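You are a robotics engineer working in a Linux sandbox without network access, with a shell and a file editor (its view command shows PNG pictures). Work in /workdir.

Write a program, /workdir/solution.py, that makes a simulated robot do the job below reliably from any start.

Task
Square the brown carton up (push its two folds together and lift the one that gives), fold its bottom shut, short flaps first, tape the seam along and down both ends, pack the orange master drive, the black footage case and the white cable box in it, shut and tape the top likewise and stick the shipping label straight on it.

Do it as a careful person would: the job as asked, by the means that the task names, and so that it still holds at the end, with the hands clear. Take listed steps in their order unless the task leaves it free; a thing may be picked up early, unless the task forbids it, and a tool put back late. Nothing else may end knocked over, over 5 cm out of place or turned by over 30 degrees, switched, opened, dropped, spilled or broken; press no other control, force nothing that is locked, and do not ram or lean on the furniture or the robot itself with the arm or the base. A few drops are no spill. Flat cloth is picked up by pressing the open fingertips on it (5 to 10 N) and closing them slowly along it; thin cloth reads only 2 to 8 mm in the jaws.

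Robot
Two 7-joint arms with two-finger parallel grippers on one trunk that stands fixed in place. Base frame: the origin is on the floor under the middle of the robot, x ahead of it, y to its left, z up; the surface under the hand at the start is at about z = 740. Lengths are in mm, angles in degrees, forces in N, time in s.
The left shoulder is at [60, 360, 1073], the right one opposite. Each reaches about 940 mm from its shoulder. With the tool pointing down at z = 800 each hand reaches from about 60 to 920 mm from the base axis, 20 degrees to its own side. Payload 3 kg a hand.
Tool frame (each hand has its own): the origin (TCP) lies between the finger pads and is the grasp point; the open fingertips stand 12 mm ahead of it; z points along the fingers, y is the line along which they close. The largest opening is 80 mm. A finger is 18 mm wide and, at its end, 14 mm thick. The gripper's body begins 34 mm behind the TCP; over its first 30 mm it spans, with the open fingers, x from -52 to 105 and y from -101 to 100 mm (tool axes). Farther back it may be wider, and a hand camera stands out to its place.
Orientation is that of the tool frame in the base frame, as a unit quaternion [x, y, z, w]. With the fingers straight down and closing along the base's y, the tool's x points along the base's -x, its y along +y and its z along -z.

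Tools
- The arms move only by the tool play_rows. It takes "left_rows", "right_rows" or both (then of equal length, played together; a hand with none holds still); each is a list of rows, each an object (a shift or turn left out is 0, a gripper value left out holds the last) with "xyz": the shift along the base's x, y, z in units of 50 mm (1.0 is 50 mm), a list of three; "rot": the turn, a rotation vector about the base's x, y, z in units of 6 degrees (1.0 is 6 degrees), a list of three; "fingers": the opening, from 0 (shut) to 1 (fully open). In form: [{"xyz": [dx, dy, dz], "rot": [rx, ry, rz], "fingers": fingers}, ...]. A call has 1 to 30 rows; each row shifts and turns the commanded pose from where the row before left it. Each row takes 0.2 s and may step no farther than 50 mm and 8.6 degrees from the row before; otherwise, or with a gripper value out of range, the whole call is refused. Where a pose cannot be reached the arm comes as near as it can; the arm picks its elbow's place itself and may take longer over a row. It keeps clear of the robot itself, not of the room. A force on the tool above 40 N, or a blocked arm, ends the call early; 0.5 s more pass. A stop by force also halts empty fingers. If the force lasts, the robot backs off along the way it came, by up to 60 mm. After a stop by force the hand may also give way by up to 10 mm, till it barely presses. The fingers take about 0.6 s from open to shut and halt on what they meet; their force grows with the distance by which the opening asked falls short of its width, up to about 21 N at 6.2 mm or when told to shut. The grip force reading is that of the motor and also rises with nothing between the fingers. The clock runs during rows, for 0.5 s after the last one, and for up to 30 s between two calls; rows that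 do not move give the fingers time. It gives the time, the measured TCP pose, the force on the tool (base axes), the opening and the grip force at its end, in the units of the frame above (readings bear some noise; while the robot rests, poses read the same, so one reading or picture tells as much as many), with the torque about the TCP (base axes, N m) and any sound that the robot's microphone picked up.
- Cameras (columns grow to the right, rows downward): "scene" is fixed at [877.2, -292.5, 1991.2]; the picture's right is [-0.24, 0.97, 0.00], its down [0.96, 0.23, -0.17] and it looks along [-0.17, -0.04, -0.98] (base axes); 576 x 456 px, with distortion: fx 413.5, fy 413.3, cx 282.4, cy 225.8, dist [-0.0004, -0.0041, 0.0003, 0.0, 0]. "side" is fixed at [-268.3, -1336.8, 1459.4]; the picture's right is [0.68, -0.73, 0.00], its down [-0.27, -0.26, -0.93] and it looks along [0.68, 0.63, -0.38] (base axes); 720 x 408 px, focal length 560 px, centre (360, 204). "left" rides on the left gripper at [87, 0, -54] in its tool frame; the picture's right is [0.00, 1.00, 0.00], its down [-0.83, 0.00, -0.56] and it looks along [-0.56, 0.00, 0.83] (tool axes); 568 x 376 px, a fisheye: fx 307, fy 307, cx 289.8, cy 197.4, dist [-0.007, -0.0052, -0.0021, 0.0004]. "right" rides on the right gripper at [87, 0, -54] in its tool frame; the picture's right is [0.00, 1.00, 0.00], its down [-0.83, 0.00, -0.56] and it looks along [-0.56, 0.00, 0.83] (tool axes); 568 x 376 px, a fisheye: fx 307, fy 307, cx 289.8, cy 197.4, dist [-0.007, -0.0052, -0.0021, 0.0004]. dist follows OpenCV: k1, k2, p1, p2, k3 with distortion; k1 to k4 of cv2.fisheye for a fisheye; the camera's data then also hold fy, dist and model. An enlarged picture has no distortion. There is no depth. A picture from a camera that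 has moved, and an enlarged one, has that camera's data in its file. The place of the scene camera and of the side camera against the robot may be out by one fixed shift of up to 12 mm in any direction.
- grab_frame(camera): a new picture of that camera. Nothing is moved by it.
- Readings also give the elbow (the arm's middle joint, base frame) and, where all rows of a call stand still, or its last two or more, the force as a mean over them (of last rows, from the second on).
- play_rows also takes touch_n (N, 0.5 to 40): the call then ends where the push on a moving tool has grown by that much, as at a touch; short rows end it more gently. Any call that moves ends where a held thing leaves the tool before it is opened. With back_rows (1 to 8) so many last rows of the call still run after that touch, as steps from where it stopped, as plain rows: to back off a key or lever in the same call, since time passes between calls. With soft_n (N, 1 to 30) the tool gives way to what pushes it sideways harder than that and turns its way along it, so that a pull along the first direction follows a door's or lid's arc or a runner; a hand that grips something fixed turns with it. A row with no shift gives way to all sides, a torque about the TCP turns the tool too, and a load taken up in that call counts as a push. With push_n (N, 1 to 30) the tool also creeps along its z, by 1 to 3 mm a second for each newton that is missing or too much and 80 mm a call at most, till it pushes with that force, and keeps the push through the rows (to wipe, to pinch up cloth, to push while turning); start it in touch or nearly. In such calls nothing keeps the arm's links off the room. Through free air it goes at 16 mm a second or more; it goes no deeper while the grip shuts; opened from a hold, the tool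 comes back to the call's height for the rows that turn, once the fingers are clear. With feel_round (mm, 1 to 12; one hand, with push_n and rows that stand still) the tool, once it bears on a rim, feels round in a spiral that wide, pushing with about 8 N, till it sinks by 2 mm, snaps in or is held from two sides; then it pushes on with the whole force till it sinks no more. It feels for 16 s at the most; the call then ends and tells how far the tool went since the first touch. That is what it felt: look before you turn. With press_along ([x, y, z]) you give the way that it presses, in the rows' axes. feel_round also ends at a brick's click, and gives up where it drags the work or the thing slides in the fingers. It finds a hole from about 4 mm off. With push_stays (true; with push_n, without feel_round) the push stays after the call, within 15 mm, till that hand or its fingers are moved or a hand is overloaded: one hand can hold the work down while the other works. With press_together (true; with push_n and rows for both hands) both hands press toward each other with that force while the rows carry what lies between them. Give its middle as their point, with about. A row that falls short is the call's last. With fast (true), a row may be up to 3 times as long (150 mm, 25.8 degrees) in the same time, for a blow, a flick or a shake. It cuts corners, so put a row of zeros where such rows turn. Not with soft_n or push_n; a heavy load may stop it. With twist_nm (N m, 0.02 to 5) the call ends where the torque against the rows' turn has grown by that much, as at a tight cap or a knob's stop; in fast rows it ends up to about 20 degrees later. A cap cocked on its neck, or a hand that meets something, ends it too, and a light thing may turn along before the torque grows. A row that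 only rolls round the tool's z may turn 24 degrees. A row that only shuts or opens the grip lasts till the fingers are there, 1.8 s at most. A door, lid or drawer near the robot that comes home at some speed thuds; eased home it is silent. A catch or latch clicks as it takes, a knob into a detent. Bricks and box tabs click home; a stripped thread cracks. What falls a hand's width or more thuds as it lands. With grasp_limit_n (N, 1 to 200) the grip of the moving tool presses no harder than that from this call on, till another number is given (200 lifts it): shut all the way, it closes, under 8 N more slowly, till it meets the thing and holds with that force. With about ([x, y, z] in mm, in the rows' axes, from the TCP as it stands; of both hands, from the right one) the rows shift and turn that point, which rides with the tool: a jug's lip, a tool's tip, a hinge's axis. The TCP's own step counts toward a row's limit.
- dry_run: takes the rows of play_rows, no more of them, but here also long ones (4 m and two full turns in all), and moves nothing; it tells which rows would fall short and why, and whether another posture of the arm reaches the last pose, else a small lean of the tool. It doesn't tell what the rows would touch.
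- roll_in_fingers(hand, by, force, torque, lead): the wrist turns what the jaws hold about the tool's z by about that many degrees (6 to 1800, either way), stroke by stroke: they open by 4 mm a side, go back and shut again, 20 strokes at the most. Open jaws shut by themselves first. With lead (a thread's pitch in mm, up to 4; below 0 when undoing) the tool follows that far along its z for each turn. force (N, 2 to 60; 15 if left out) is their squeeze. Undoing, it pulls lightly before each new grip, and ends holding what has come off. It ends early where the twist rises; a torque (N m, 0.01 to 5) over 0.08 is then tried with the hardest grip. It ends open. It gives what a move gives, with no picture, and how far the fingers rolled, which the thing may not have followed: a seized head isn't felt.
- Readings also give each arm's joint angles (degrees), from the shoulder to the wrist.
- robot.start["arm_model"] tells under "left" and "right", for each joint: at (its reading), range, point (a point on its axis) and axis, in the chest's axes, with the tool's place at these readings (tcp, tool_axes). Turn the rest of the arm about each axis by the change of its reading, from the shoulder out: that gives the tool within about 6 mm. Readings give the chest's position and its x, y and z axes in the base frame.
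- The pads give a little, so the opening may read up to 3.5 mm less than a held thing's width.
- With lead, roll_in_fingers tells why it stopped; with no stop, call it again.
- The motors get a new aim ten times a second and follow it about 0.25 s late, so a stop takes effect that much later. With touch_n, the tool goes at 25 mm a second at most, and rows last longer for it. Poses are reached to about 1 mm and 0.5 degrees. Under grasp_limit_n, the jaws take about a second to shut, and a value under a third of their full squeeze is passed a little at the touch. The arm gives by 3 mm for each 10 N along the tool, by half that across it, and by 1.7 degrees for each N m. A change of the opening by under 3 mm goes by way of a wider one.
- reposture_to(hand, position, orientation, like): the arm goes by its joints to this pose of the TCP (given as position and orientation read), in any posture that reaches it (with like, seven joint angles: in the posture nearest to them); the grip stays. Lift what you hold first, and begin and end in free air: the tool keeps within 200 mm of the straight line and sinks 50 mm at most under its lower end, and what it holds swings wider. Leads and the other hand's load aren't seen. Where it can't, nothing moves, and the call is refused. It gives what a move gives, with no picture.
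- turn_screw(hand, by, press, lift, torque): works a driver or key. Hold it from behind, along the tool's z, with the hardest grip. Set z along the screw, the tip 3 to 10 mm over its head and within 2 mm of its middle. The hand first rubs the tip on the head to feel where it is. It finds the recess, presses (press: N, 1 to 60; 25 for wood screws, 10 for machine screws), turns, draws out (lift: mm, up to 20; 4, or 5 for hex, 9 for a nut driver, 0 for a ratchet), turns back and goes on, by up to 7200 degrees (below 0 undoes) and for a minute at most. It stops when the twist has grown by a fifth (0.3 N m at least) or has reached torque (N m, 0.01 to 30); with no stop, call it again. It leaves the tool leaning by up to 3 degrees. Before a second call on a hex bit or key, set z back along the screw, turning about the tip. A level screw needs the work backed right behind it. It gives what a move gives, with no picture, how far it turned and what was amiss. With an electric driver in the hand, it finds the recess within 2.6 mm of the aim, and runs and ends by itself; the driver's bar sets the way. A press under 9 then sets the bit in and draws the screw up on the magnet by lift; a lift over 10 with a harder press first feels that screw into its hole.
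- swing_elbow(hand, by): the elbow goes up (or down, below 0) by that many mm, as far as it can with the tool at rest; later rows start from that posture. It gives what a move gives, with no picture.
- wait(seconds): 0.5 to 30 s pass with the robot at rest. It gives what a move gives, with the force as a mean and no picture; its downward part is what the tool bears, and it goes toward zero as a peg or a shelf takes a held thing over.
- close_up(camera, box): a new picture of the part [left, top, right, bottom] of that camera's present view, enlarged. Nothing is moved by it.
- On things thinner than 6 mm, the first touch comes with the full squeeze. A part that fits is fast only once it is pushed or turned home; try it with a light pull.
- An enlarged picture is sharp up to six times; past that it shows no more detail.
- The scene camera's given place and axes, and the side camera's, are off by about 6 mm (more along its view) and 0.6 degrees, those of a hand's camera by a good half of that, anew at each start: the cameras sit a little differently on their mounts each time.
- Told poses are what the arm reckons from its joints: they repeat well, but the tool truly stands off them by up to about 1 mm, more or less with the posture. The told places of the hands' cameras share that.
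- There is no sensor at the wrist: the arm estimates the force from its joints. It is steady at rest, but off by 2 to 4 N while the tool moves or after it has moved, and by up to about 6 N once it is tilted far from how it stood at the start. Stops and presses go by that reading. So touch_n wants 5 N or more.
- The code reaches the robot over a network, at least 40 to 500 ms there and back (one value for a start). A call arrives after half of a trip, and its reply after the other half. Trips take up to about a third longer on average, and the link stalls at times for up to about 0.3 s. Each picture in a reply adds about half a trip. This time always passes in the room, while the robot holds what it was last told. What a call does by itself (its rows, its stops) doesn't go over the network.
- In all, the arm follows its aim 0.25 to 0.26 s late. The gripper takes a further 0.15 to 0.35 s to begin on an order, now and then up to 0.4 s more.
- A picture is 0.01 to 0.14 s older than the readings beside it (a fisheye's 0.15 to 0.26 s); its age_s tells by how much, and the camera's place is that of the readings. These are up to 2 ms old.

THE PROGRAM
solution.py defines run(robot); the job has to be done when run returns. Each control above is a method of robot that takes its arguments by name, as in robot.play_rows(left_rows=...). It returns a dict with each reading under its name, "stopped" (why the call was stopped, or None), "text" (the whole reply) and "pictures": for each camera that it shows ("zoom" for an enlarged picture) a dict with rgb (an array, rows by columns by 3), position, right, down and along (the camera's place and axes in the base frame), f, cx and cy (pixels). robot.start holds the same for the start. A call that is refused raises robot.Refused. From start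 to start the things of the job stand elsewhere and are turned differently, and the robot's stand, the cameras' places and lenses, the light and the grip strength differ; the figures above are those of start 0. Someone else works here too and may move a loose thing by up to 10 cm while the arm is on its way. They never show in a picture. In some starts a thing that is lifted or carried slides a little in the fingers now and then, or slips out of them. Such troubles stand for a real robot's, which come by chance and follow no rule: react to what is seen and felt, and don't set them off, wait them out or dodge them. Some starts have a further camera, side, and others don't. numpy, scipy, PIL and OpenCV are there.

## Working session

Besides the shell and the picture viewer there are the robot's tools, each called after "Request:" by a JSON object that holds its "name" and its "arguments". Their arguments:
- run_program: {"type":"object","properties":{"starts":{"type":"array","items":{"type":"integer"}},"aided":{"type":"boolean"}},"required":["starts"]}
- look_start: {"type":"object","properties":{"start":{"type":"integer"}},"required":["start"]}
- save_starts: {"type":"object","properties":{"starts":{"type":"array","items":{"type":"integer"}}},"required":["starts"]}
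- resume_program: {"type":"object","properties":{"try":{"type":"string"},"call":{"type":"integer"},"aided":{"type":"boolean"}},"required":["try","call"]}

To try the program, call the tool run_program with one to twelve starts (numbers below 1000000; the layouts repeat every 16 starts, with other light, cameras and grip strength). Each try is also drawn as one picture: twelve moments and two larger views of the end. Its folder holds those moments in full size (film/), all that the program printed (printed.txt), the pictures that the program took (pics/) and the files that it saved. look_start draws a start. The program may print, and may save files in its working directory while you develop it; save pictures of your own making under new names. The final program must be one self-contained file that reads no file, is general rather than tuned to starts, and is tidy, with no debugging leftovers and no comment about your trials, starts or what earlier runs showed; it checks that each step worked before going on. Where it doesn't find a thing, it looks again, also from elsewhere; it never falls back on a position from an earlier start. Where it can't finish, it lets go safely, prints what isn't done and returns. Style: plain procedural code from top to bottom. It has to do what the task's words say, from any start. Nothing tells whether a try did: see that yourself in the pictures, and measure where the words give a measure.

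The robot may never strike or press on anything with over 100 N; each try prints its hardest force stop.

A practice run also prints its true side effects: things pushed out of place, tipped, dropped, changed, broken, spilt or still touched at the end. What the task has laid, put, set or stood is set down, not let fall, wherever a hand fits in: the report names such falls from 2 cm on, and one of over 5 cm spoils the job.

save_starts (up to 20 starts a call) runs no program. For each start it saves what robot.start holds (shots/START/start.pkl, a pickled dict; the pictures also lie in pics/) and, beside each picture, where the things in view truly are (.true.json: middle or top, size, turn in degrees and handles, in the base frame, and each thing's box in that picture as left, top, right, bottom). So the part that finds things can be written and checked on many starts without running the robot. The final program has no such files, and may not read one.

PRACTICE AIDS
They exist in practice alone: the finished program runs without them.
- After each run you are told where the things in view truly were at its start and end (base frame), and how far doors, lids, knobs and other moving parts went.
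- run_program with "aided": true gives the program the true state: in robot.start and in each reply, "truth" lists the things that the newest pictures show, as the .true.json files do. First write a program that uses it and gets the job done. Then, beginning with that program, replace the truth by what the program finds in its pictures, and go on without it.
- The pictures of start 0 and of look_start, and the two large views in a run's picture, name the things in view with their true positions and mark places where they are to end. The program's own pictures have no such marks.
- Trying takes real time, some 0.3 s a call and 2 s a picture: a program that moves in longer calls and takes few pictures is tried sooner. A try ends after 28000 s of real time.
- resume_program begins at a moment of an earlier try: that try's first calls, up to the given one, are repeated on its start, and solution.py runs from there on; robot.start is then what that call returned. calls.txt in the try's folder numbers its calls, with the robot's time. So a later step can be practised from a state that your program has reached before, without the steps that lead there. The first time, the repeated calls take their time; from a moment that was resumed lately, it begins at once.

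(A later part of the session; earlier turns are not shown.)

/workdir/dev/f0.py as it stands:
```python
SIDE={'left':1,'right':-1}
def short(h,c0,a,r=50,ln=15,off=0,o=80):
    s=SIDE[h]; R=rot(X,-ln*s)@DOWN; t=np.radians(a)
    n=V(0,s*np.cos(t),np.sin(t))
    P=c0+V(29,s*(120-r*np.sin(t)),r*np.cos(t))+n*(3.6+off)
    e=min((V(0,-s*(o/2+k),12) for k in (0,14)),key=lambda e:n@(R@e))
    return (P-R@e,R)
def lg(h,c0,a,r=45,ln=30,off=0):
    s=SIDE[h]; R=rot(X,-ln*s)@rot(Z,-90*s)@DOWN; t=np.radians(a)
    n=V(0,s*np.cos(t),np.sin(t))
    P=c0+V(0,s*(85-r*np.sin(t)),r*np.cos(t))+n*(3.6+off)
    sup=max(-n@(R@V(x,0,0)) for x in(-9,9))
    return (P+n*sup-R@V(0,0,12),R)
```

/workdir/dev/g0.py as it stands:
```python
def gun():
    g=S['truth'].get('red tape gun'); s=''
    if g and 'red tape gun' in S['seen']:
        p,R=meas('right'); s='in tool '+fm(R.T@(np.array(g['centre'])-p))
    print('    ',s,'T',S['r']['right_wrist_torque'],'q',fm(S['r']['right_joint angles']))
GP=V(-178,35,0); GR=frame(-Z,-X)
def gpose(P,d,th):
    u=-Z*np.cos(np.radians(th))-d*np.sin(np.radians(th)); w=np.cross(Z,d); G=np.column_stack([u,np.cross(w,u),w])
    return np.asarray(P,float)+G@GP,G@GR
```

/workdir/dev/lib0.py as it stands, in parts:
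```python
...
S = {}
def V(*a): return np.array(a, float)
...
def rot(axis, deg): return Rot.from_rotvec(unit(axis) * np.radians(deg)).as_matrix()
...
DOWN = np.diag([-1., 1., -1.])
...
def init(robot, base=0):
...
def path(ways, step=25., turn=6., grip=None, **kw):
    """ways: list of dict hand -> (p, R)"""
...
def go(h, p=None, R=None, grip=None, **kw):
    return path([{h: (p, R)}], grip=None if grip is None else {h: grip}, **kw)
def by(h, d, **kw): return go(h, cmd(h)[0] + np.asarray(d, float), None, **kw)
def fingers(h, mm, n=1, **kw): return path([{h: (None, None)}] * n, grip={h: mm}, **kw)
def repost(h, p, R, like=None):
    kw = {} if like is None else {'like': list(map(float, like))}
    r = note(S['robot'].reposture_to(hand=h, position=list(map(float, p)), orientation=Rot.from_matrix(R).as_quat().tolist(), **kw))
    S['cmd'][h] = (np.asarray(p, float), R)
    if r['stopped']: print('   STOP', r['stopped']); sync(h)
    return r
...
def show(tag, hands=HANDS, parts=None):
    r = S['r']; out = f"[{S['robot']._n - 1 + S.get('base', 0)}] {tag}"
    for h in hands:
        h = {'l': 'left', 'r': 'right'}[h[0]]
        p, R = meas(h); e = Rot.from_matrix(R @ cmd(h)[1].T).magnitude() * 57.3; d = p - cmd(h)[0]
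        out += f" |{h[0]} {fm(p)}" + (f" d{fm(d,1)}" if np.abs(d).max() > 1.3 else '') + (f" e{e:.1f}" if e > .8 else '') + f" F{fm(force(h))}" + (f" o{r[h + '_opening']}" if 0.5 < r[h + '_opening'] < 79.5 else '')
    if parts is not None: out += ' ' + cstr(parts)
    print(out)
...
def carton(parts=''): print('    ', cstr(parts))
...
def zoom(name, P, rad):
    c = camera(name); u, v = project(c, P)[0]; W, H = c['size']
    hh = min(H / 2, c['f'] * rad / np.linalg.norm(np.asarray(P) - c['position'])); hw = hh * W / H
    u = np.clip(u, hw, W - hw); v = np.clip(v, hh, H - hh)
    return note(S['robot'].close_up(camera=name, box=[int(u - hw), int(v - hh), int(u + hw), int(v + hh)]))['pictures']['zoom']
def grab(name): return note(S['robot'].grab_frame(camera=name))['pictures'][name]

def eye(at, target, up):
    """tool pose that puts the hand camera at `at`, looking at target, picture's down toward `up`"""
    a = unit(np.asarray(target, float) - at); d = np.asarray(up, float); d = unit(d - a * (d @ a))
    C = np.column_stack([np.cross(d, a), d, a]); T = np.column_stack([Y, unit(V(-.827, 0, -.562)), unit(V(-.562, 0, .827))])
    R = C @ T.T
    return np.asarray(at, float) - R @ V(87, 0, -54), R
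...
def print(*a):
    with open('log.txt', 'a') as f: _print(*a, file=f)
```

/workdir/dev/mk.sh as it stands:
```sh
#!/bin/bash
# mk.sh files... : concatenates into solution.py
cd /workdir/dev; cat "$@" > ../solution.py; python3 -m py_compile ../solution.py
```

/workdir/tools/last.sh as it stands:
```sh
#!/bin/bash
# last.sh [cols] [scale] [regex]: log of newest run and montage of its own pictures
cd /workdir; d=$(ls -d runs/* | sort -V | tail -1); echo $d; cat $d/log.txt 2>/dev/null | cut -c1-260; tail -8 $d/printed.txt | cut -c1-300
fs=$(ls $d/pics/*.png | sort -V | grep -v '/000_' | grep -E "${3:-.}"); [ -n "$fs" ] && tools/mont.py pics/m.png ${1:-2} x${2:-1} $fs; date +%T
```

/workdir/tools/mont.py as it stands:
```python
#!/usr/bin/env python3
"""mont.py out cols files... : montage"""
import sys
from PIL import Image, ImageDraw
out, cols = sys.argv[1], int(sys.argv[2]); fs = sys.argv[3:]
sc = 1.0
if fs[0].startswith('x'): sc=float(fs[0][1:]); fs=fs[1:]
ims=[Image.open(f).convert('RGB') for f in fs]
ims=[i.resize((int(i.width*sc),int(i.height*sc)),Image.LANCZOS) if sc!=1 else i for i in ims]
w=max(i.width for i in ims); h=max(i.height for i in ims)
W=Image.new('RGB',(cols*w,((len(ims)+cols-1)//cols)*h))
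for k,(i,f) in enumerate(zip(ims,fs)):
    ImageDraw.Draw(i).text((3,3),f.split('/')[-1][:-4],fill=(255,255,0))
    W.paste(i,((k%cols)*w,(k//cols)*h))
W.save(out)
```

Request:
{"name": "resume_program", "arguments": {"try": "021_start2", "call": 135, "aided": true}}

```text
start 2: the program ran to its end; ended at 223 s after 16 calls; force stops 0; side effects: parcel back bottom is still touched; parcel front bottom is still touched; parcel gun is still touched; picture: runs/022_start2/film.png
truly, at the start (base frame, mm): brown carton middle [580.0, -185.0, 746.0], turned -90.0 degrees; orange master drive middle [479.0, 10.0, 755.0], turned -115.0 degrees; brown carton inside top [535.0, -185.0, 832.0], turned -90.0 degrees; black footage case middle [448.0, 135.0, 756.0], turned 100.0 degrees; white cable box middle [568.0, 217.0, 759.0], turned 79.0 degrees; shipping label middle [685.0, 40.0, 819.0], turned -90.0 degrees; brown carton back bottom flap middle [486.0, -355.0, 756.0], turned to 0.0 degrees (shut 90.0, open 0.0); brown carton back wall middle [580.0, -355.0, 756.0], turned to 178.0 degrees (shut 90.0, open 0.0); brown carton right bottom flap middle [490.0, -390.0, 749.0], turned to -0.0 degrees (shut 90.0, open 0.0); green packing mat middle [595.0, -270.0, 742.0], turned -90.0 degrees; brown carton front bottom flap middle [486.0, -185.0, 746.0], turned to 0.0 degrees (shut 90.0, open 0.0); brown carton right wall middle [580.0, -390.0, 749.0], turned to 2.0 degrees (shut 90.0, open 0.0); brown carton left bottom flap middle [490.0, -150.0, 753.0], turned to 0.0 degrees (shut 90.0, open 0.0); brown carton left wall middle [580.0, -150.0, 753.0], turned to 2.0 degrees (shut 90.0, open 0.0); brown carton back top flap middle [674.0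, -355.0, 756.0], turned to 0.0 degrees (shut 90.0, open 0.0); label feeder middle [711.0, 40.0, 781.0], turned -90.0 degrees
truly, at the end (base frame, mm): brown carton middle [621.0, -383.0, 880.0], turned 2.0 degrees; orange master drive middle [479.0, 10.0, 755.0], turned -115.0 degrees; brown carton inside top [618.0, -297.0, 925.0], turned 2.0 degrees; black footage case middle [448.0, 135.0, 756.0], turned 100.0 degrees; white cable box middle [568.0, 217.0, 759.0], turned 79.0 degrees; shipping label middle [685.0, 40.0, 819.0], turned -90.0 degrees; brown carton left bottom flap middle [542.0, -301.0, 927.0], turned to 90.3 degrees (shut 90.0, open 0.0); red tape gun middle [803.0, -295.0, 1073.0], turned 15.0 degrees; brown carton back bottom flap middle [623.0, -253.0, 931.0], turned to 90.3 degrees (shut 90.0, open 0.0); brown carton left wall middle [499.0, -301.0, 880.0], turned to 87.7 degrees (shut 90.0, open 0.0); brown carton front bottom flap middle [619.0, -340.0, 931.0], turned to 90.3 degrees (shut 90.0, open 0.0); brown carton back wall middle [621.0, -210.0, 880.0], turned to 92.3 degrees (shut 90.0, open 0.0); brown carton right bottom flap middle [699.0, -292.0, 926.0], turned to 91.0 degrees (shut 90.0, open 0.0); brown carton left top flap middle [499.0, -301.0, 790.0], turned to 0.0 degrees (shut 90.0, open 0.0); brown carton back top flap middle [621.0, -210.0, 787.0], turned to 0.4 degrees (shut 90.0, open 0.0); brown carton front top flap middle [621.0, -382.0, 787.0], turned to 1.5 degrees (shut 90.0, open 0.0)
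truly, parts that move: brown carton back bottom flap turns from 90 (shut) to 0 (open) degrees: 0 at the start, 0 to 90.3 on the way, 90.3 at the end; brown carton back wall turns from 90 (shut) to 0 (open) degrees: 178 at the start, 92.3 to 178 on the way, 92.3 at the end; brown carton right bottom flap turns from 90 (shut) to 0 (open) degrees: -0 at the start, -0 to 91 on the way, 91 at the end; brown carton front bottom flap turns from 90 (shut) to 0 (open) degrees: 0 at the start, 0 to 90.3 on the way, 90.3 at the end; brown carton right wall turns from 90 (shut) to 0 (open) degrees: 2 at the start, 2 to 87.7 on the way, 87.7 at the end; brown carton left bottom flap turns from 90 (shut) to 0 (open) degrees: 0 at the start, 0 to 90.3 on the way, 90.3 at the end; brown carton left wall turns from 90 (shut) to 0 (open) degrees: 2 at the start, 2 to 87.7 on the way, 87.7 at the end; brown carton back top flap turns from 90 (shut) to 0 (open) degrees: 0 at the start, -0.7 to 1.1 on the way, 0.4 at the end
```

```bash
cd /workdir && tools/last.sh 3 0.8 'zoom'
```

```text
runs/022_start2
   extra {'right hand out of reach, approached as far as the arm can': 'row 11 (row 11: the arm is stretched; short by 10.0 mm and 5.0 degrees)'}
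   STOP 
   extra {'right hand out of reach, approached as far as the arm can': 'row 1 (row 1: the arm is stretched; short by 18.0 mm and 5.0 degrees)'}
   STOP 
   extra {'right hand out of reach, approached as far as the arm can': 'row 2 (row 2: the arm is stretched; short by 25.0 mm and 5.0 degrees)'}
   STOP 
[140] at |r 668,-543,1100 F-2,2,-2 o22.0
     in tool -37,17,-5 T [-0.22, -0.11, -0.05] q -30,60,7,25,30,134,22
[143] touch |l 548,-282,948 d-0.2,0.0,3.9 F0,1,15 o59.5 |r 787,-291,1058 d1.3,-0.8,0.6 e1.1 F1,5,-2 o22.0 C 622,-383,880 y2 t90 bbf=90 fbf=90 
[146] press |l 548,-282,948 d-0.3,0.0,3.9 F-0,2,15 o59.5 |r 785,-291,1059 e1.6 F2,4,-3 o22.0 C 621,-383,880 y2 t90 bbf=90 fbf=90 
   extra {'heard': 'rip'}
[147] up |l 547,-282,947 d-0.6,-0.2,3.7 F-1,2,15 o59.5 |r 785,-291,1083 d1.3,-1.1,0.8 e1.3 F-0,4,-3 o22.0
   extra {'heard': 'rip'}
[148] up |l 547,-282,947 d-0.8,-0.3,3.7 F-1,2,16 o59.5 |r 785,-291,1109 e1.3 F-0,3,-2 o22.0
     C 621,-383,880 y2 t90 bbf=90 fbf=90 
14:02:27
```

View /workdir/pics/m.png

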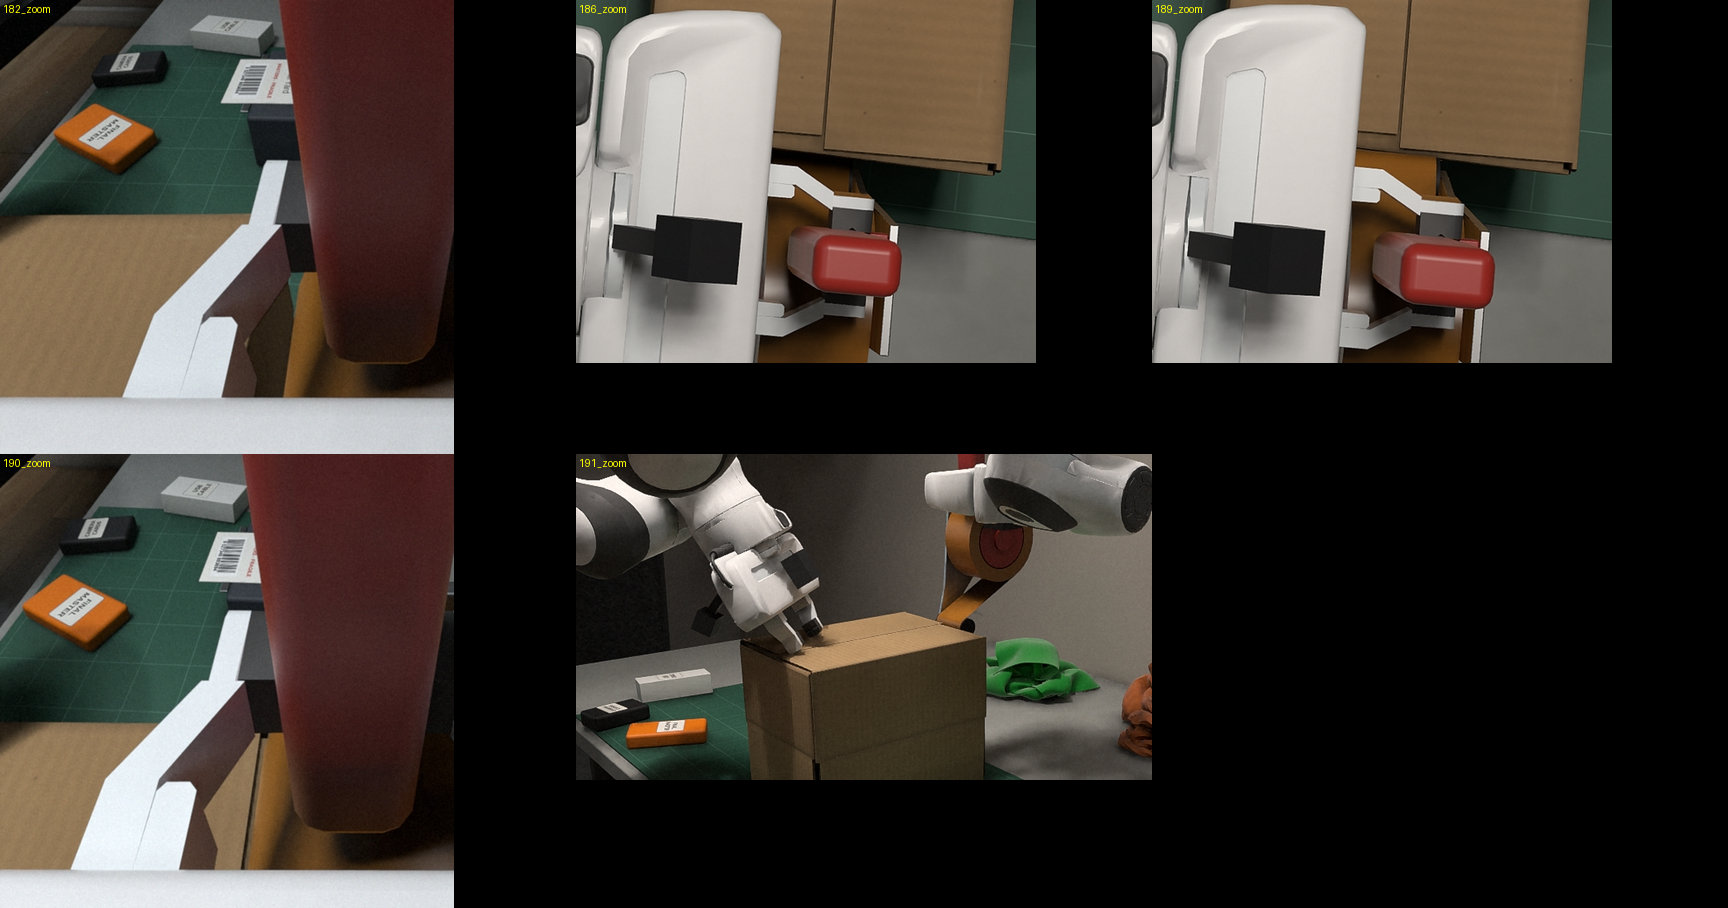

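```bash
cd /workdir
cat > dev/e1.py <<'EOF'
def run(robot):
    init(robot,148); t0=time.time()
    c=V(620,-296.5,934.6); d=rot(Z,2)@-X; w=np.cross(d,Z)
    def G(s,z,th): return {'right':gpose(c+d*s+z*Z,d,th)}
    path([G(-127,0,0),G(-124,6,0),G(-117,9.5,0),G(-105,9.5,0)],step=4); show('corner',parts='fbf bbf')
    path([G(-60,9.5,5)],step=6); show('top')
    path([G(-10,9.5,10)],step=6); show('top'); zoom('side',c+V(0,0,20),140); zoom('scene',c+V(60,0,0),110)
    by('left',(0,0,10),step=3); grab('side'); show('left up',parts='fbf bbf')
    by('left',(0,0,40),step=5); zoom('side',c+V(0,0,20),140); show('left up',parts='fbf bbf')
    RL=rot(Z,2)@rot(X,-45)@rot(Z,-90)@DOWN; p=c+w*68+V(0,0,6.4)-RL@V(0,0,12)
    by('left',(-20,90,0)); go('left',p+V(0,10,25),RL); go('left',p+V(0,0,2),step=6); go('left',p-V(0,0,8),step=3); show('side hold')
    path([G(50,9.5,30)],step=6,turn=3); show('top')
    path([G(115,9,55)],step=6,turn=3); zoom('side',c+V(0,0,20),140); show('top',parts='fbf bbf'); gun()
    path([G(124,8,57),G(130,4,60),G(132,-4,60),G(132,-30,60)],step=4); show('down')
    path([G(132,-60,60)],step=5); zoom('side',c+V(-80,0,0),140); show('down',parts='fbf bbf'); gun()
    for th in (50,42,35,28):
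        path([G(132,-60,th)],step=5,turn=2); show(f'tilt {th}')
        if th<45: zoom('side',c+V(-130,0,-40),70)
    path([G(170,-60,28)],step=5); zoom('side',c+V(-80,0,0),140); show('away',parts='fbf bbf')
EOF
dev/mk.sh lib0.py f0.py g0.py e1.py
```

```text
(no output)
```

Request:
{"name": "resume_program", "arguments": {"try": "022_start2", "call": 148, "aided": true}}

```text
start 2: the program ran to its end; ended at 271 s after 30 calls; force stops 0; side effects: parcel back bottom is still touched; parcel gun is still touched; picture: runs/023_start2/film.png
truly, at the start (base frame, mm): brown carton middle [580.0, -185.0, 746.0], turned -90.0 degrees; orange master drive middle [479.0, 10.0, 755.0], turned -115.0 degrees; brown carton inside top [535.0, -185.0, 832.0], turned -90.0 degrees; black footage case middle [448.0, 135.0, 756.0], turned 100.0 degrees; white cable box middle [568.0, 217.0, 759.0], turned 79.0 degrees; shipping label middle [685.0, 40.0, 819.0], turned -90.0 degrees; brown carton back bottom flap middle [486.0, -355.0, 756.0], turned to 0.0 degrees (shut 90.0, open 0.0); brown carton back wall middle [580.0, -355.0, 756.0], turned to 178.0 degrees (shut 90.0, open 0.0); brown carton right bottom flap middle [490.0, -390.0, 749.0], turned to -0.0 degrees (shut 90.0, open 0.0); green packing mat middle [595.0, -270.0, 742.0], turned -90.0 degrees; brown carton front bottom flap middle [486.0, -185.0, 746.0], turned to 0.0 degrees (shut 90.0, open 0.0); brown carton right wall middle [580.0, -390.0, 749.0], turned to 2.0 degrees (shut 90.0, open 0.0); brown carton left bottom flap middle [490.0, -150.0, 753.0], turned to 0.0 degrees (shut 90.0, open 0.0); brown carton left wall middle [580.0, -150.0, 753.0], turned to 2.0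 degrees (shut 90.0, open 0.0); brown carton back top flap middle [674.0, -355.0, 756.0], turned to 0.0 degrees (shut 90.0, open 0.0); label feeder middle [711.0, 40.0, 781.0], turned -90.0 degrees
truly, at the end (base frame, mm): brown carton middle [627.0, -385.0, 880.0], turned 3.0 degrees; orange master drive middle [479.0, 10.0, 755.0], turned -115.0 degrees; brown carton inside top [622.0, -299.0, 925.0], turned 3.0 degrees; black footage case middle [448.0, 135.0, 756.0], turned 100.0 degrees; white cable box middle [568.0, 217.0, 759.0], turned 79.0 degrees; shipping label middle [685.0, 40.0, 819.0], turned -90.0 degrees; brown carton back bottom flap middle [626.0, -255.0, 931.0], turned to 90.3 degrees (shut 90.0, open 0.0); red tape gun middle [430.0, -310.0, 1021.0], turned 0.0 degrees; brown carton back wall middle [624.0, -212.0, 880.0], turned to 92.0 degrees (shut 90.0, open 0.0); brown carton left bottom flap middle [547.0, -304.0, 927.0], turned to 90.3 degrees (shut 90.0, open 0.0); brown carton right bottom flap middle [704.0, -293.0, 926.0], turned to 91.0 degrees (shut 90.0, open 0.0); brown carton front bottom flap middle [625.0, -342.0, 931.0], turned to 90.3 degrees (shut 90.0, open 0.0); brown carton left wall middle [504.0, -304.0, 880.0], turned to 88.0 degrees (shut 90.0, open 0.0); brown carton back top flap middle [624.0, -212.0, 787.0], turned to -0.4 degrees (shut 90.0, open 0.0); brown carton right wall middle [747.0, -293.0, 880.0], turned to 88.0 degrees (shut 90.0, open 0.0); green packing mat middle [595.0, -270.0, 742.0], turned -90.0 degrees
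truly, parts that move: brown carton back bottom flap turns from 90 (shut) to 0 (open) degrees: 0 at the start, 0 to 90.3 on the way, 90.3 at the end; brown carton back wall turns from 90 (shut) to 0 (open) degrees: 178 at the start, 92 to 178 on the way, 92 at the end; brown carton right bottom flap turns from 90 (shut) to 0 (open) degrees: -0 at the start, -0 to 91 on the way, 91 at the end; brown carton front bottom flap turns from 90 (shut) to 0 (open) degrees: 0 at the start, 0 to 90.3 on the way, 90.3 at the end; brown carton right wall turns from 90 (shut) to 0 (open) degrees: 2 at the start, 2 to 88 on the way, 88 at the end; brown carton left bottom flap turns from 90 (shut) to 0 (open) degrees: 0 at the start, 0 to 90.3 on the way, 90.3 at the end; brown carton left wall turns from 90 (shut) to 0 (open) degrees: 2 at the start, 2 to 88 on the way, 88 at the end; brown carton back top flap turns from 90 (shut) to 0 (open) degrees: 0 at the start, -1.6 to 0.8 on the way, -0.4 at the end
```

```bash
cd /workdir && tools/last.sh 3 0.8 'zoom'
```

```text
runs/023_start2
   extra {'heard': 'rip'}
[150] corner |l 547,-282,948 F-0,1,14 o59.5 |r 759,-291,1122 e1.5 F-4,4,-0 o22.0 C 621,-384,880 y2 t90 bbf=90 fbf=90 
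   extra {'heard': 'rip'}
[151] top |l 547,-282,948 F-0,2,15 o59.5 |r 699,-294,1124 e1.7 F-4,5,2 o22.0
   extra {'heard': 'rip, rip'}
[152] top |l 547,-282,948 F-0,1,15 o59.5 |r 633,-296,1125 e1.7 F-4,4,3 o22.0
[157] left up |l 547,-282,948 d0.0,0.4,-9.8 F1,0,2 o59.5 |r 633,-296,1125 e1.8 F-4,5,4 o22.0 C 621,-383,880 y2 t90 bbf=90 fbf=90 
[159] left up |l 546,-283,986 d-0.9,-0.7,-11.1 F1,2,-0 o59.8 |r 633,-296,1125 e1.8 F-4,5,4 o22.0 C 621,-383,880 y2 t90 bbf=90 fbf=90 
[163] side hold |l 617,-221,947 d-0.4,-0.5,5.9 F-1,3,29 o59.5 |r 633,-296,1125 e1.7 F-4,4,4 o22.0
   extra {'heard': 'rip, rip, rip'}
[164] top |l 617,-220,947 d-0.1,-0.3,5.9 F-2,3,29 o59.5 |r 511,-300,1116 e1.0 F-4,6,6 o22.0
   extra {'heard': 'rip, rip, rip'}
[166] top |l 617,-220,947 d0.1,-0.3,5.9 F-1,2,30 o59.5 |r 378,-305,1074 d-1.5,0.2,-0.3 F-3,4,5 o22.0 C 621,-386,880 y2 t90 bbf=90 fbf=90 
     in tool -37,18,-5 T [-0.32, -0.77, -0.69] q -134,45,106,158,44,76,-1
[167] down |l 618,-220,948 d0.5,-0.2,6.0 F-1,2,31 o59.5 |r 350,-306,1023 d-1.5,0.3,-0.5 e1.8 F-5,5,-1 o22.0
[169] down |l 618,-220,948 d0.6,-0.1,6.0 F-1,2,30 o59.5 |r 350,-306,993 d-1.4,-0.1,-1.3 e1.8 F-4,4,-0 o22.0 C 622,-386,880 y2 t90 bbf=90 fbf=90 
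     in tool -36,17,-5 T [-0.41, -0.02, -0.68] q -126,41,90,161,39,73,-16
[170] tilt 50 |l 618,-220,948 d0.7,-0.1,6.0 F-0,3,31 o59.5 |r 374,-305,1015 e1.7 F-6,3,-2 o22.0
[171] tilt 42 |l 618,-220,948 d0.7,-0.1,6.0 F-0,2,31 o59.5 |r 394,-305,1029 e1.5 F-7,5,-4 o22.0
   extra {'heard': 'snap'}
[173] tilt 35 |l 619,-220,948 d1.3,-0.1,6.1 F2,1,30 o59.5 |r 412,-303,1040 d-2.4,0.3,-0.3 e2.5 F-16,5,3 o22.0
[175] tilt 28 |l 620,-219,948 d2.5,0.7,6.2 F4,1,29 o59.5 |r 431,-302,1050 d-4.2,0.5,1.6 e2.9 F-24,3,16 o22.3
[178] away |l 620,-219,948 d2.7,0.7,6.2 F2,2,31 o59.5 |r 398,-306,1046 d0.6,-1.2,-2.3 e1.7 F-4,5,-2 o22.0 C 627,-385,880 y3 t90 bbf=90 fbf=90 
14:08:35
```

View /workdir/pics/m.png

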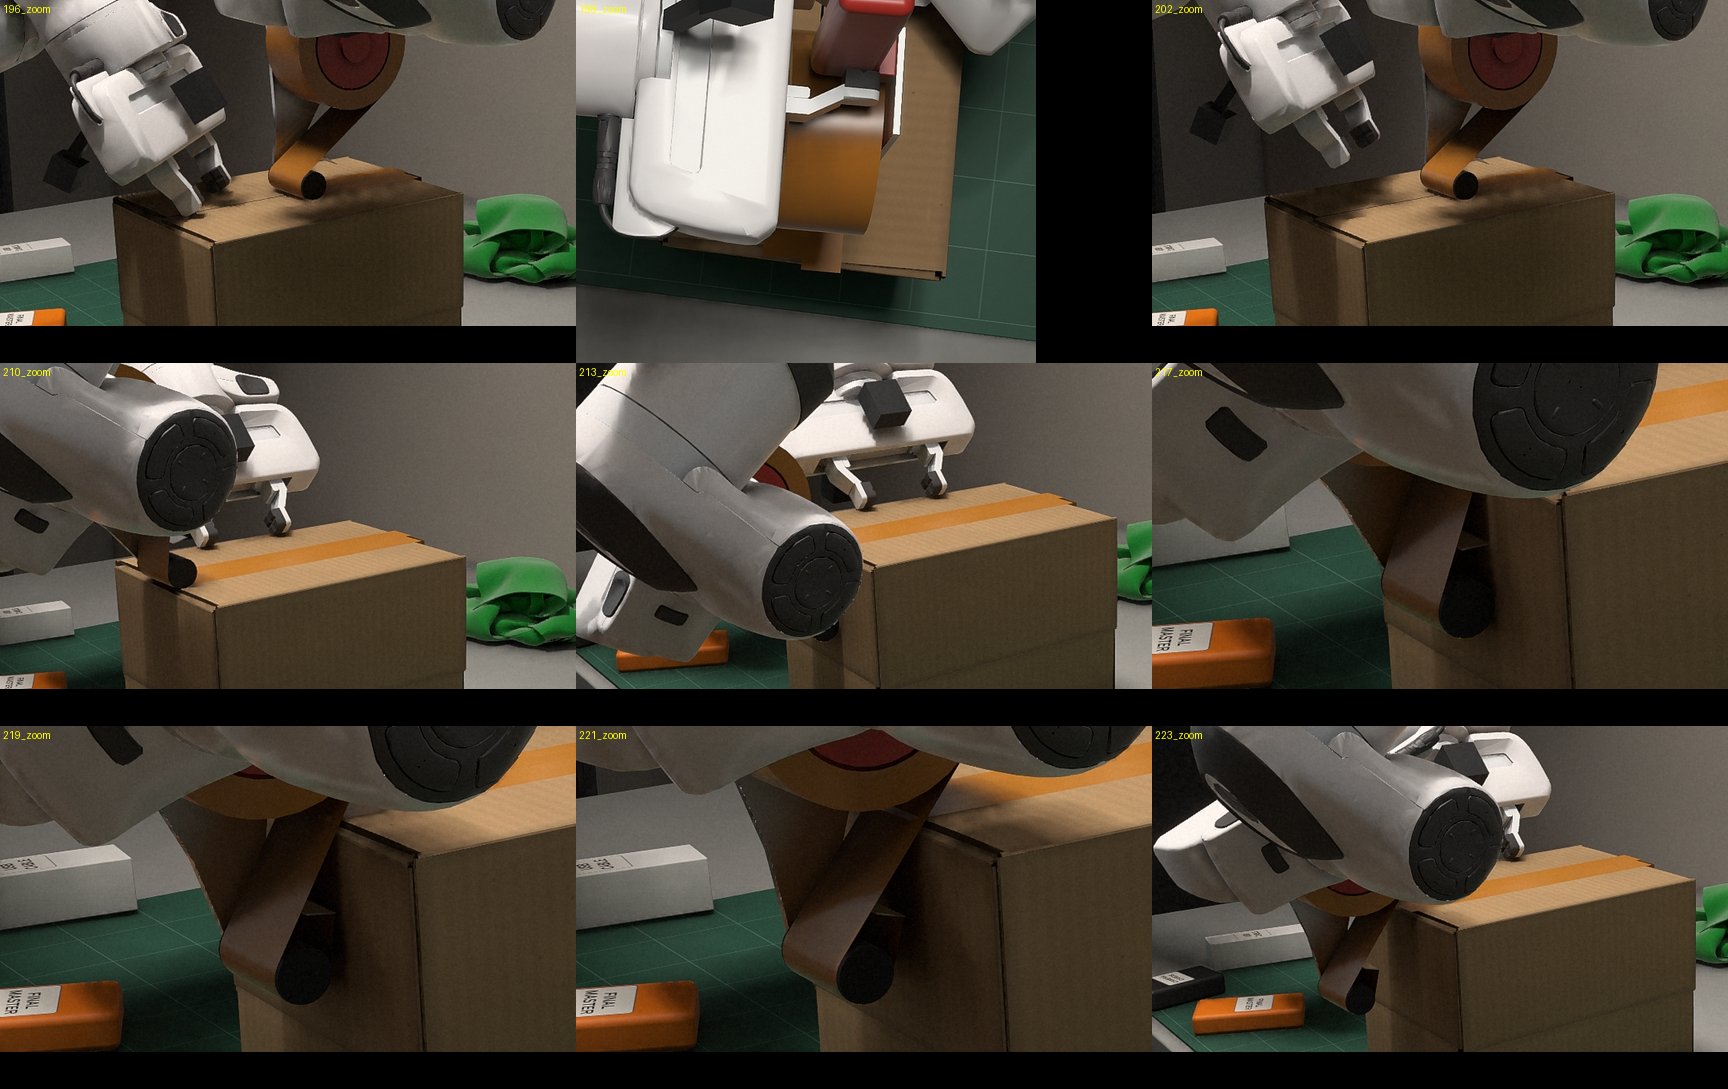

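```bash
cd /workdir
cat > dev/e1.py <<'EOF'
def run(robot):
    init(robot,178); t0=time.time()
    c=V(625,-298,934.6); d=rot(Z,2)@-X
    by('left',(0,30,60)); by('left',(-60,200,60))
    go('right',*gpose(c+d*175+Z*40,d,28)); go('right',*gpose(c+V(-100,-220,30),d,0)); 
    Rg=rot(Z,10)@DOWN; pg=V(570,-631,768)
    repost('right',pg+V(0,0,280),Rg,like=[-17,19,-11,121,6,40,-42]); go('right',pg+V(0,0,15)); go('right',pg+V(0,0,1),step=3); fingers('right',60); by('right',(0,0,260))
    go('right',*eye(c+V(-290,0,70),c+V(-123,0,-30),-Z)); zoom('right',c+V(-123,0,-30),70)
    go('right',V(600,-300,1080),rot(Z,90)@DOWN); go('right',V(780,-290,1000),rot(Z,179)@DOWN); zoom('right',c+V(123,0,-30),70)
    go('right',V(795,-290,890),rot(Z,179)@DOWN); zoom('right',c+V(123,0,-30),70); carton()
EOF
dev/mk.sh lib0.py f0.py g0.py e1.py
```

```text
(no output)
```

Request:
{"name": "resume_program", "arguments": {"try": "023_start2", "call": 178, "aided": true}}

```text
start 2: the program ran to its end; ended at 308 s after 17 calls; force stops 0; side effects: none; picture: runs/024_start2/film.png
truly, at the start (base frame, mm): brown carton middle [580.0, -185.0, 746.0], turned -90.0 degrees; orange master drive middle [479.0, 10.0, 755.0], turned -115.0 degrees; brown carton inside top [535.0, -185.0, 832.0], turned -90.0 degrees; black footage case middle [448.0, 135.0, 756.0], turned 100.0 degrees; white cable box middle [568.0, 217.0, 759.0], turned 79.0 degrees; shipping label middle [685.0, 40.0, 819.0], turned -90.0 degrees; brown carton back bottom flap middle [486.0, -355.0, 756.0], turned to 0.0 degrees (shut 90.0, open 0.0); brown carton back wall middle [580.0, -355.0, 756.0], turned to 178.0 degrees (shut 90.0, open 0.0); brown carton right bottom flap middle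 [490.0, -390.0, 749.0], turned to -0.0 degrees (shut 90.0, open 0.0); green packing mat middle [595.0, -270.0, 742.0], turned -90.0 degrees; brown carton front bottom flap middle [486.0, -185.0, 746.0], turned to 0.0 degrees (shut 90.0, open 0.0); brown carton right wall middle [580.0, -390.0, 749.0], turned to 2.0 degrees (shut 90.0, open 0.0); brown carton left bottom flap middle [490.0, -150.0, 753.0], turned to 0.0 degrees (shut 90.0, open 0.0); brown carton left wall middle [580.0, -150.0, 753.0], turned to 2.0 degrees (shut 90.0, open 0.0); brown carton back top flap middle [674.0, -355.0, 756.0], turned to 0.0 degrees (shut 90.0, open 0.0); label feeder middle [711.0, 40.0, 781.0], turned -90.0 degrees
truly, at the end (base frame, mm): brown carton middle [625.0, -378.0, 880.0], turned 3.0 degrees; orange master drive middle [479.0, 10.0, 755.0], turned -115.0 degrees; brown carton inside top [621.0, -291.0, 925.0], turned 3.0 degrees; black footage case middle [448.0, 135.0, 756.0], turned 100.0 degrees; white cable box middle [568.0, 217.0, 759.0], turned 79.0 degrees; shipping label middle [685.0, 40.0, 819.0], turned -90.0 degrees; brown carton right wall middle [745.0, -284.0, 880.0], turned to 88.0 degrees (shut 90.0, open 0.0); brown carton right top flap middle [745.0, -285.0, 791.0], turned to 0.0 degrees (shut 90.0, open 0.0); brown carton back bottom flap middle [624.0, -247.0, 931.0], turned to 90.3 degrees (shut 90.0, open 0.0); brown carton front bottom flap middle [623.0, -335.0, 931.0], turned to 90.3 degrees (shut 90.0, open 0.0); brown carton back wall middle [622.0, -204.0, 880.0], turned to 92.0 degrees (shut 90.0, open 0.0); brown carton front top flap middle [625.0, -377.0, 787.0], turned to 0.4 degrees (shut 90.0, open 0.0); brown carton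 back top flap middle [622.0, -205.0, 787.0], turned to 1.6 degrees (shut 90.0, open 0.0); green packing mat middle [595.0, -270.0, 742.0], turned -90.0 degrees; brown carton left bottom flap middle [545.0, -296.0, 927.0], turned to 90.2 degrees (shut 90.0, open 0.0); brown carton left wall middle [502.0, -297.0, 880.0], turned to 88.0 degrees (shut 90.0, open 0.0)
truly, parts that move: brown carton back bottom flap turns from 90 (shut) to 0 (open) degrees: 0 at the start, 0 to 90.3 on the way, 90.3 at the end; brown carton back wall turns from 90 (shut) to 0 (open) degrees: 178 at the start, 92 to 178 on the way, 92 at the end; brown carton right bottom flap turns from 90 (shut) to 0 (open) degrees: -0 at the start, -0 to 91 on the way, 90.9 at the end; brown carton front bottom flap turns from 90 (shut) to 0 (open) degrees: 0 at the start, 0 to 90.3 on the way, 90.3 at the end; brown carton right wall turns from 90 (shut) to 0 (open) degrees: 2 at the start, 2 to 88 on the way, 88 at the end; brown carton left bottom flap turns from 90 (shut) to 0 (open) degrees: 0 at the start, 0 to 90.3 on the way, 90.2 at the end; brown carton left wall turns from 90 (shut) to 0 (open) degrees: 2 at the start, 2 to 88 on the way, 88 at the end; brown carton back top flap turns from 90 (shut) to 0 (open) degrees: 0 at the start, -1.6 to 1.6 on the way, 1.6 at the end
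```

```bash
cd /workdir && tools/last.sh 2 0.9 'zoom'
```

```text
runs/024_start2
   extra {'right hand out of reach, approached as far as the arm can': "row 23 (row 23: the arm would meet the robot's body; short by 12.0 mm and 5.0 degrees)"}
   STOP 
     C 625,-378,880 y3 t90 bbf=90 btf=2 bw=92 fbf=90 ftf=0 lbf=90 rbf=91 rtf=0 rw=88 
14:12:44
```

View /workdir/pics/m.png

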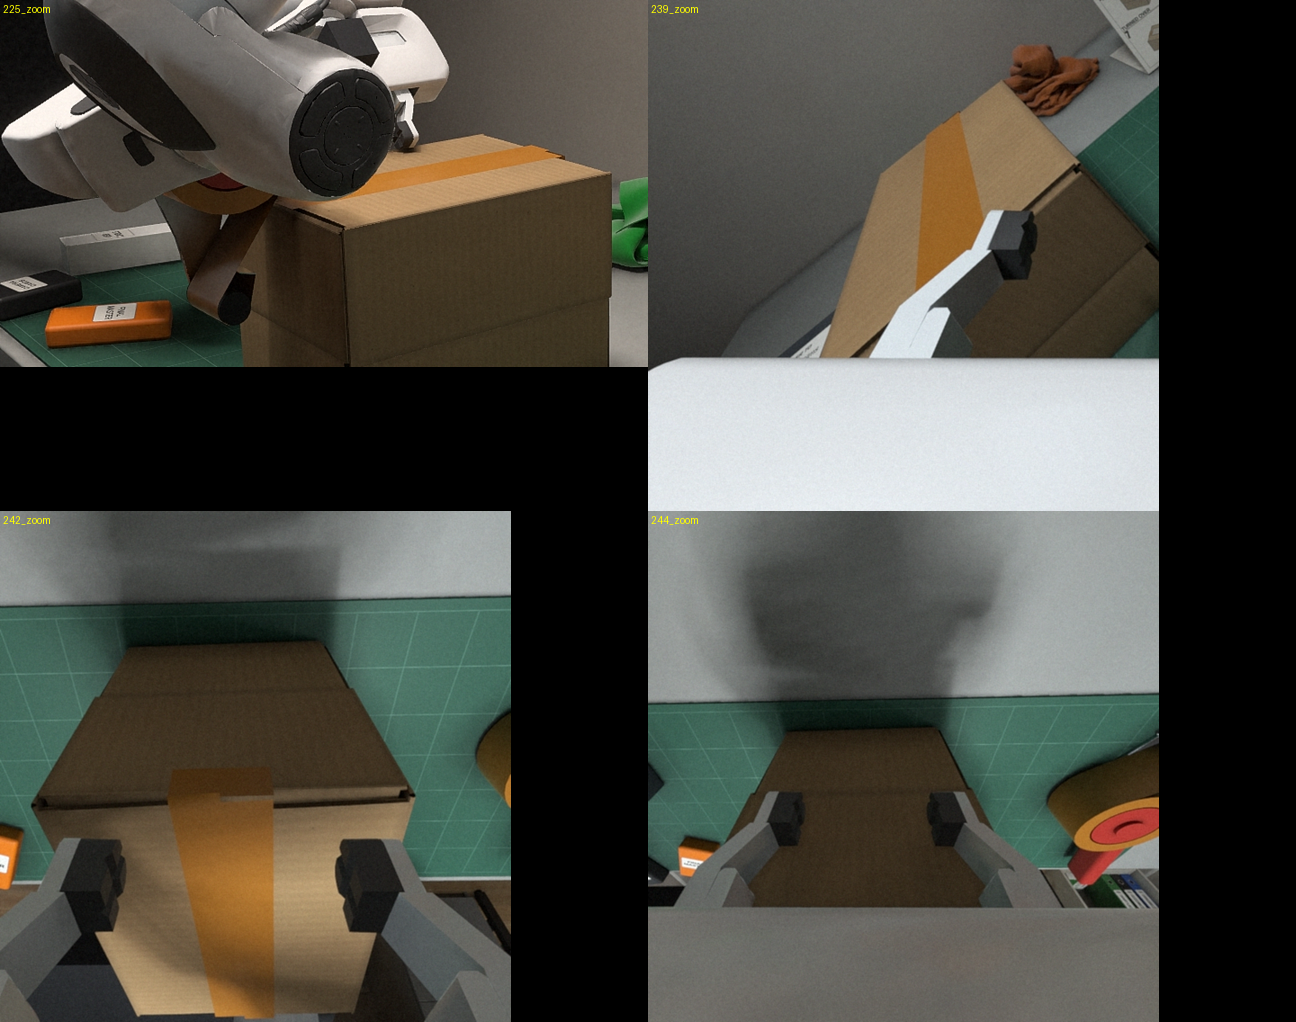

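```bash
cd /workdir && tail -1 runs/024_start2/calls.txt; cat > dev/e1.py <<'EOF'
def run(robot):
    init(robot,195); t0=time.time()
    c=V(623,-291,934.6)
    by('right',(0,0,150))
    go('right',V(770,-400,1000),rot(Z,130)@DOWN); go('right',V(770,-400,950)); zoom('right',c+V(123,0,-20),45)
    go('right',V(700,-420,1050),rot(Z,90)@DOWN); go('right',V(470,-420,1000),rot(Z,50)@DOWN);go('right',V(470,-410,950)); zoom('right',c+V(-123,0,-20),45)
    go('right',V(450,-300,985),DOWN); zoom('right',c+V(-123,0,-20),55)
EOF
dev/mk.sh lib0.py f0.py g0.py e1.py
```

```text
195 307.6 s close_up
```

Request:
{"name": "resume_program", "arguments": {"try": "024_start2", "call": 195, "aided": true}}

```text
start 2: the program ran to its end; ended at 323 s after 11 calls; force stops 0; side effects: none; picture: runs/025_start2/film.png
truly, at the start (base frame, mm): brown carton middle [580.0, -185.0, 746.0], turned -90.0 degrees; orange master drive middle [479.0, 10.0, 755.0], turned -115.0 degrees; brown carton inside top [535.0, -185.0, 832.0], turned -90.0 degrees; black footage case middle [448.0, 135.0, 756.0], turned 100.0 degrees; white cable box middle [568.0, 217.0, 759.0], turned 79.0 degrees; shipping label middle [685.0, 40.0, 819.0], turned -90.0 degrees; brown carton back bottom flap middle [486.0, -355.0, 756.0], turned to 0.0 degrees (shut 90.0, open 0.0); brown carton back wall middle [580.0, -355.0, 756.0], turned to 178.0 degrees (shut 90.0, open 0.0); brown carton right bottom flap middle [490.0, -390.0, 749.0], turned to -0.0 degrees (shut 90.0, open 0.0); green packing mat middle [595.0, -270.0, 742.0], turned -90.0 degrees; brown carton front bottom flap middle [486.0, -185.0, 746.0], turned to 0.0 degrees (shut 90.0, open 0.0); brown carton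 right wall middle [580.0, -390.0, 749.0], turned to 2.0 degrees (shut 90.0, open 0.0); brown carton left bottom flap middle [490.0, -150.0, 753.0], turned to 0.0 degrees (shut 90.0, open 0.0); brown carton left wall middle [580.0, -150.0, 753.0], turned to 2.0 degrees (shut 90.0, open 0.0); brown carton back top flap middle [674.0, -355.0, 756.0], turned to 0.0 degrees (shut 90.0, open 0.0); label feeder middle [711.0, 40.0, 781.0], turned -90.0 degrees
truly, at the end (base frame, mm): brown carton middle [625.0, -378.0, 880.0], turned 3.0 degrees; orange master drive middle [479.0, 10.0, 755.0], turned -115.0 degrees; brown carton inside top [621.0, -291.0, 925.0], turned 3.0 degrees; black footage case middle [448.0, 135.0, 756.0], turned 100.0 degrees; white cable box middle [568.0, 217.0, 759.0], turned 79.0 degrees; shipping label middle [685.0, 40.0, 819.0], turned -90.0 degrees; brown carton left bottom flap middle [545.0, -296.0, 927.0], turned to 90.2 degrees (shut 90.0, open 0.0); brown carton left wall middle [502.0, -297.0, 880.0], turned to 88.0 degrees (shut 90.0, open 0.0); brown carton front bottom flap middle [623.0, -335.0, 931.0], turned to 90.3 degrees (shut 90.0, open 0.0); brown carton back bottom flap middle [624.0, -247.0, 931.0], turned to 90.3 degrees (shut 90.0, open 0.0); brown carton left top flap middle [502.0, -297.0, 791.0], turned to 0.0 degrees (shut 90.0, open 0.0); brown carton back wall middle [622.0, -204.0, 880.0], turned to 92.0 degrees (shut 90.0, open 0.0); brown carton right bottom flap middle [702.0, -285.0, 927.0], turned to 90.9 degrees (shut 90.0, open 0.0); brown carton front top flap middle [625.0, -377.0, 787.0], turned to 0.4 degrees (shut 90.0, open 0.0); brown carton back top flap middle [622.0, -205.0, 787.0], turned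 to 1.6 degrees (shut 90.0, open 0.0); green packing mat middle [595.0, -270.0, 742.0], turned -90.0 degrees
truly, parts that move: brown carton back bottom flap turns from 90 (shut) to 0 (open) degrees: 0 at the start, 0 to 90.3 on the way, 90.3 at the end; brown carton back wall turns from 90 (shut) to 0 (open) degrees: 178 at the start, 92 to 178 on the way, 92 at the end; brown carton right bottom flap turns from 90 (shut) to 0 (open) degrees: -0 at the start, -0 to 91 on the way, 90.9 at the end; brown carton front bottom flap turns from 90 (shut) to 0 (open) degrees: 0 at the start, 0 to 90.3 on the way, 90.3 at the end; brown carton right wall turns from 90 (shut) to 0 (open) degrees: 2 at the start, 2 to 88 on the way, 88 at the end; brown carton left bottom flap turns from 90 (shut) to 0 (open) degrees: 0 at the start, 0 to 90.3 on the way, 90.2 at the end; brown carton left wall turns from 90 (shut) to 0 (open) degrees: 2 at the start, 2 to 88 on the way, 88 at the end; brown carton back top flap turns from 90 (shut) to 0 (open) degrees: 0 at the start, -0.4 to 1.6 on the way, 1.6 at the end
```

```bash
cd /workdir && tools/last.sh 2 0.9 'zoom'
```

```text
runs/025_start2
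14:15:00
```

View /workdir/pics/m.png

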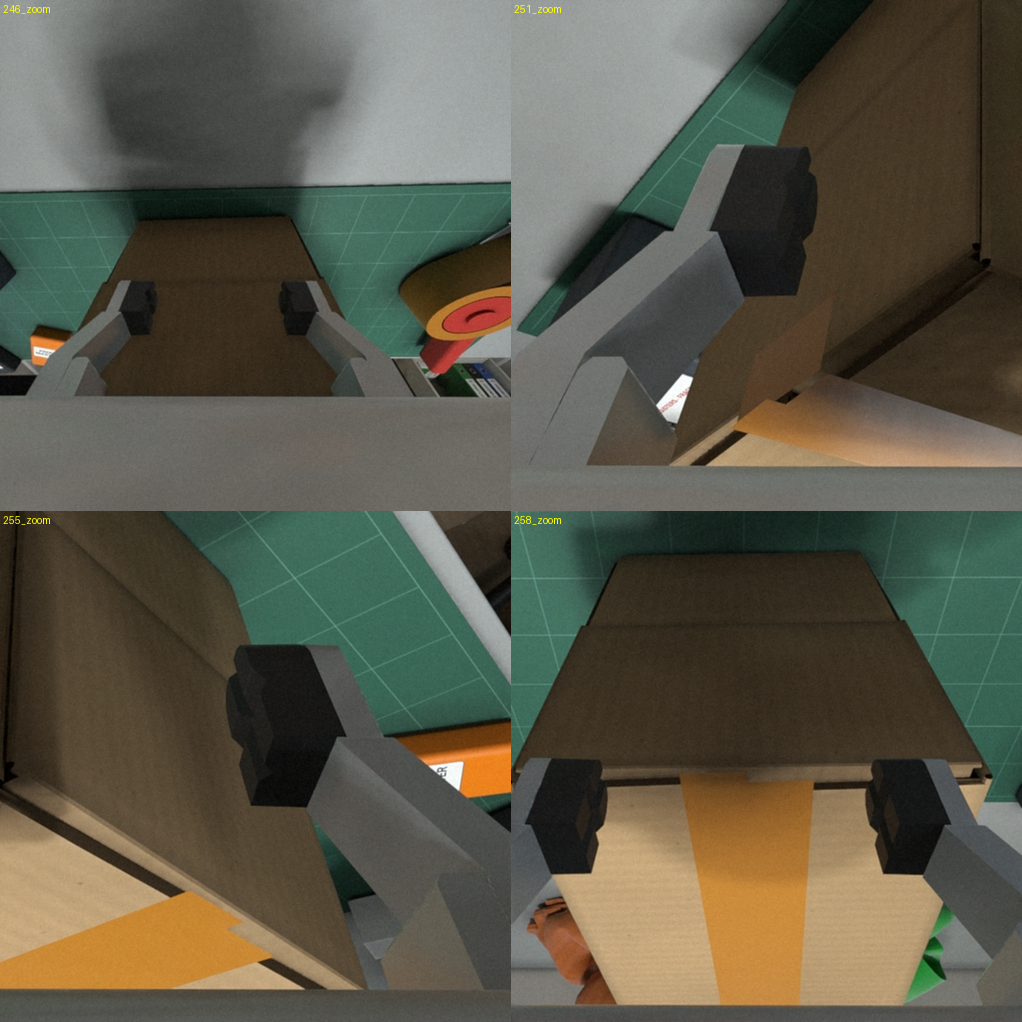

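```bash
cd /workdir && cat > dev/e1.py <<'EOF'
def run(robot):
    init(robot,166); t0=time.time()
    c=V(620,-296.5,934.6); d=rot(Z,2)@-X; w=np.cross(d,Z)
    def G(s,z,th): return {'right':gpose(c+d*s+z*Z,d,th)}
    S['cmd'].update(G(115,9,55))
    for a in ((122,7,57),(126,2,60),(126,-5,60),(125,-12,60),(125,-20,60),(125,-30,60),(125,-40,60),(125,-50,60),(125,-60,60),(125,-70,60)):
        path([G(*a)],step=4); show(str(a),'r'); print('    T',S['r']['right_wrist_torque'])
    path([G(150,-60,60)],step=5); show('away','r'); print('    T',S['r']['right_wrist_torque'])
    path([G(160,0,45),G(160,40,45)],step=10); show('away','r')
    zoom('side',c+V(-120,0,-20),80)
EOF
dev/mk.sh lib0.py f0.py g0.py e1.py
```

```text
(no output)
```

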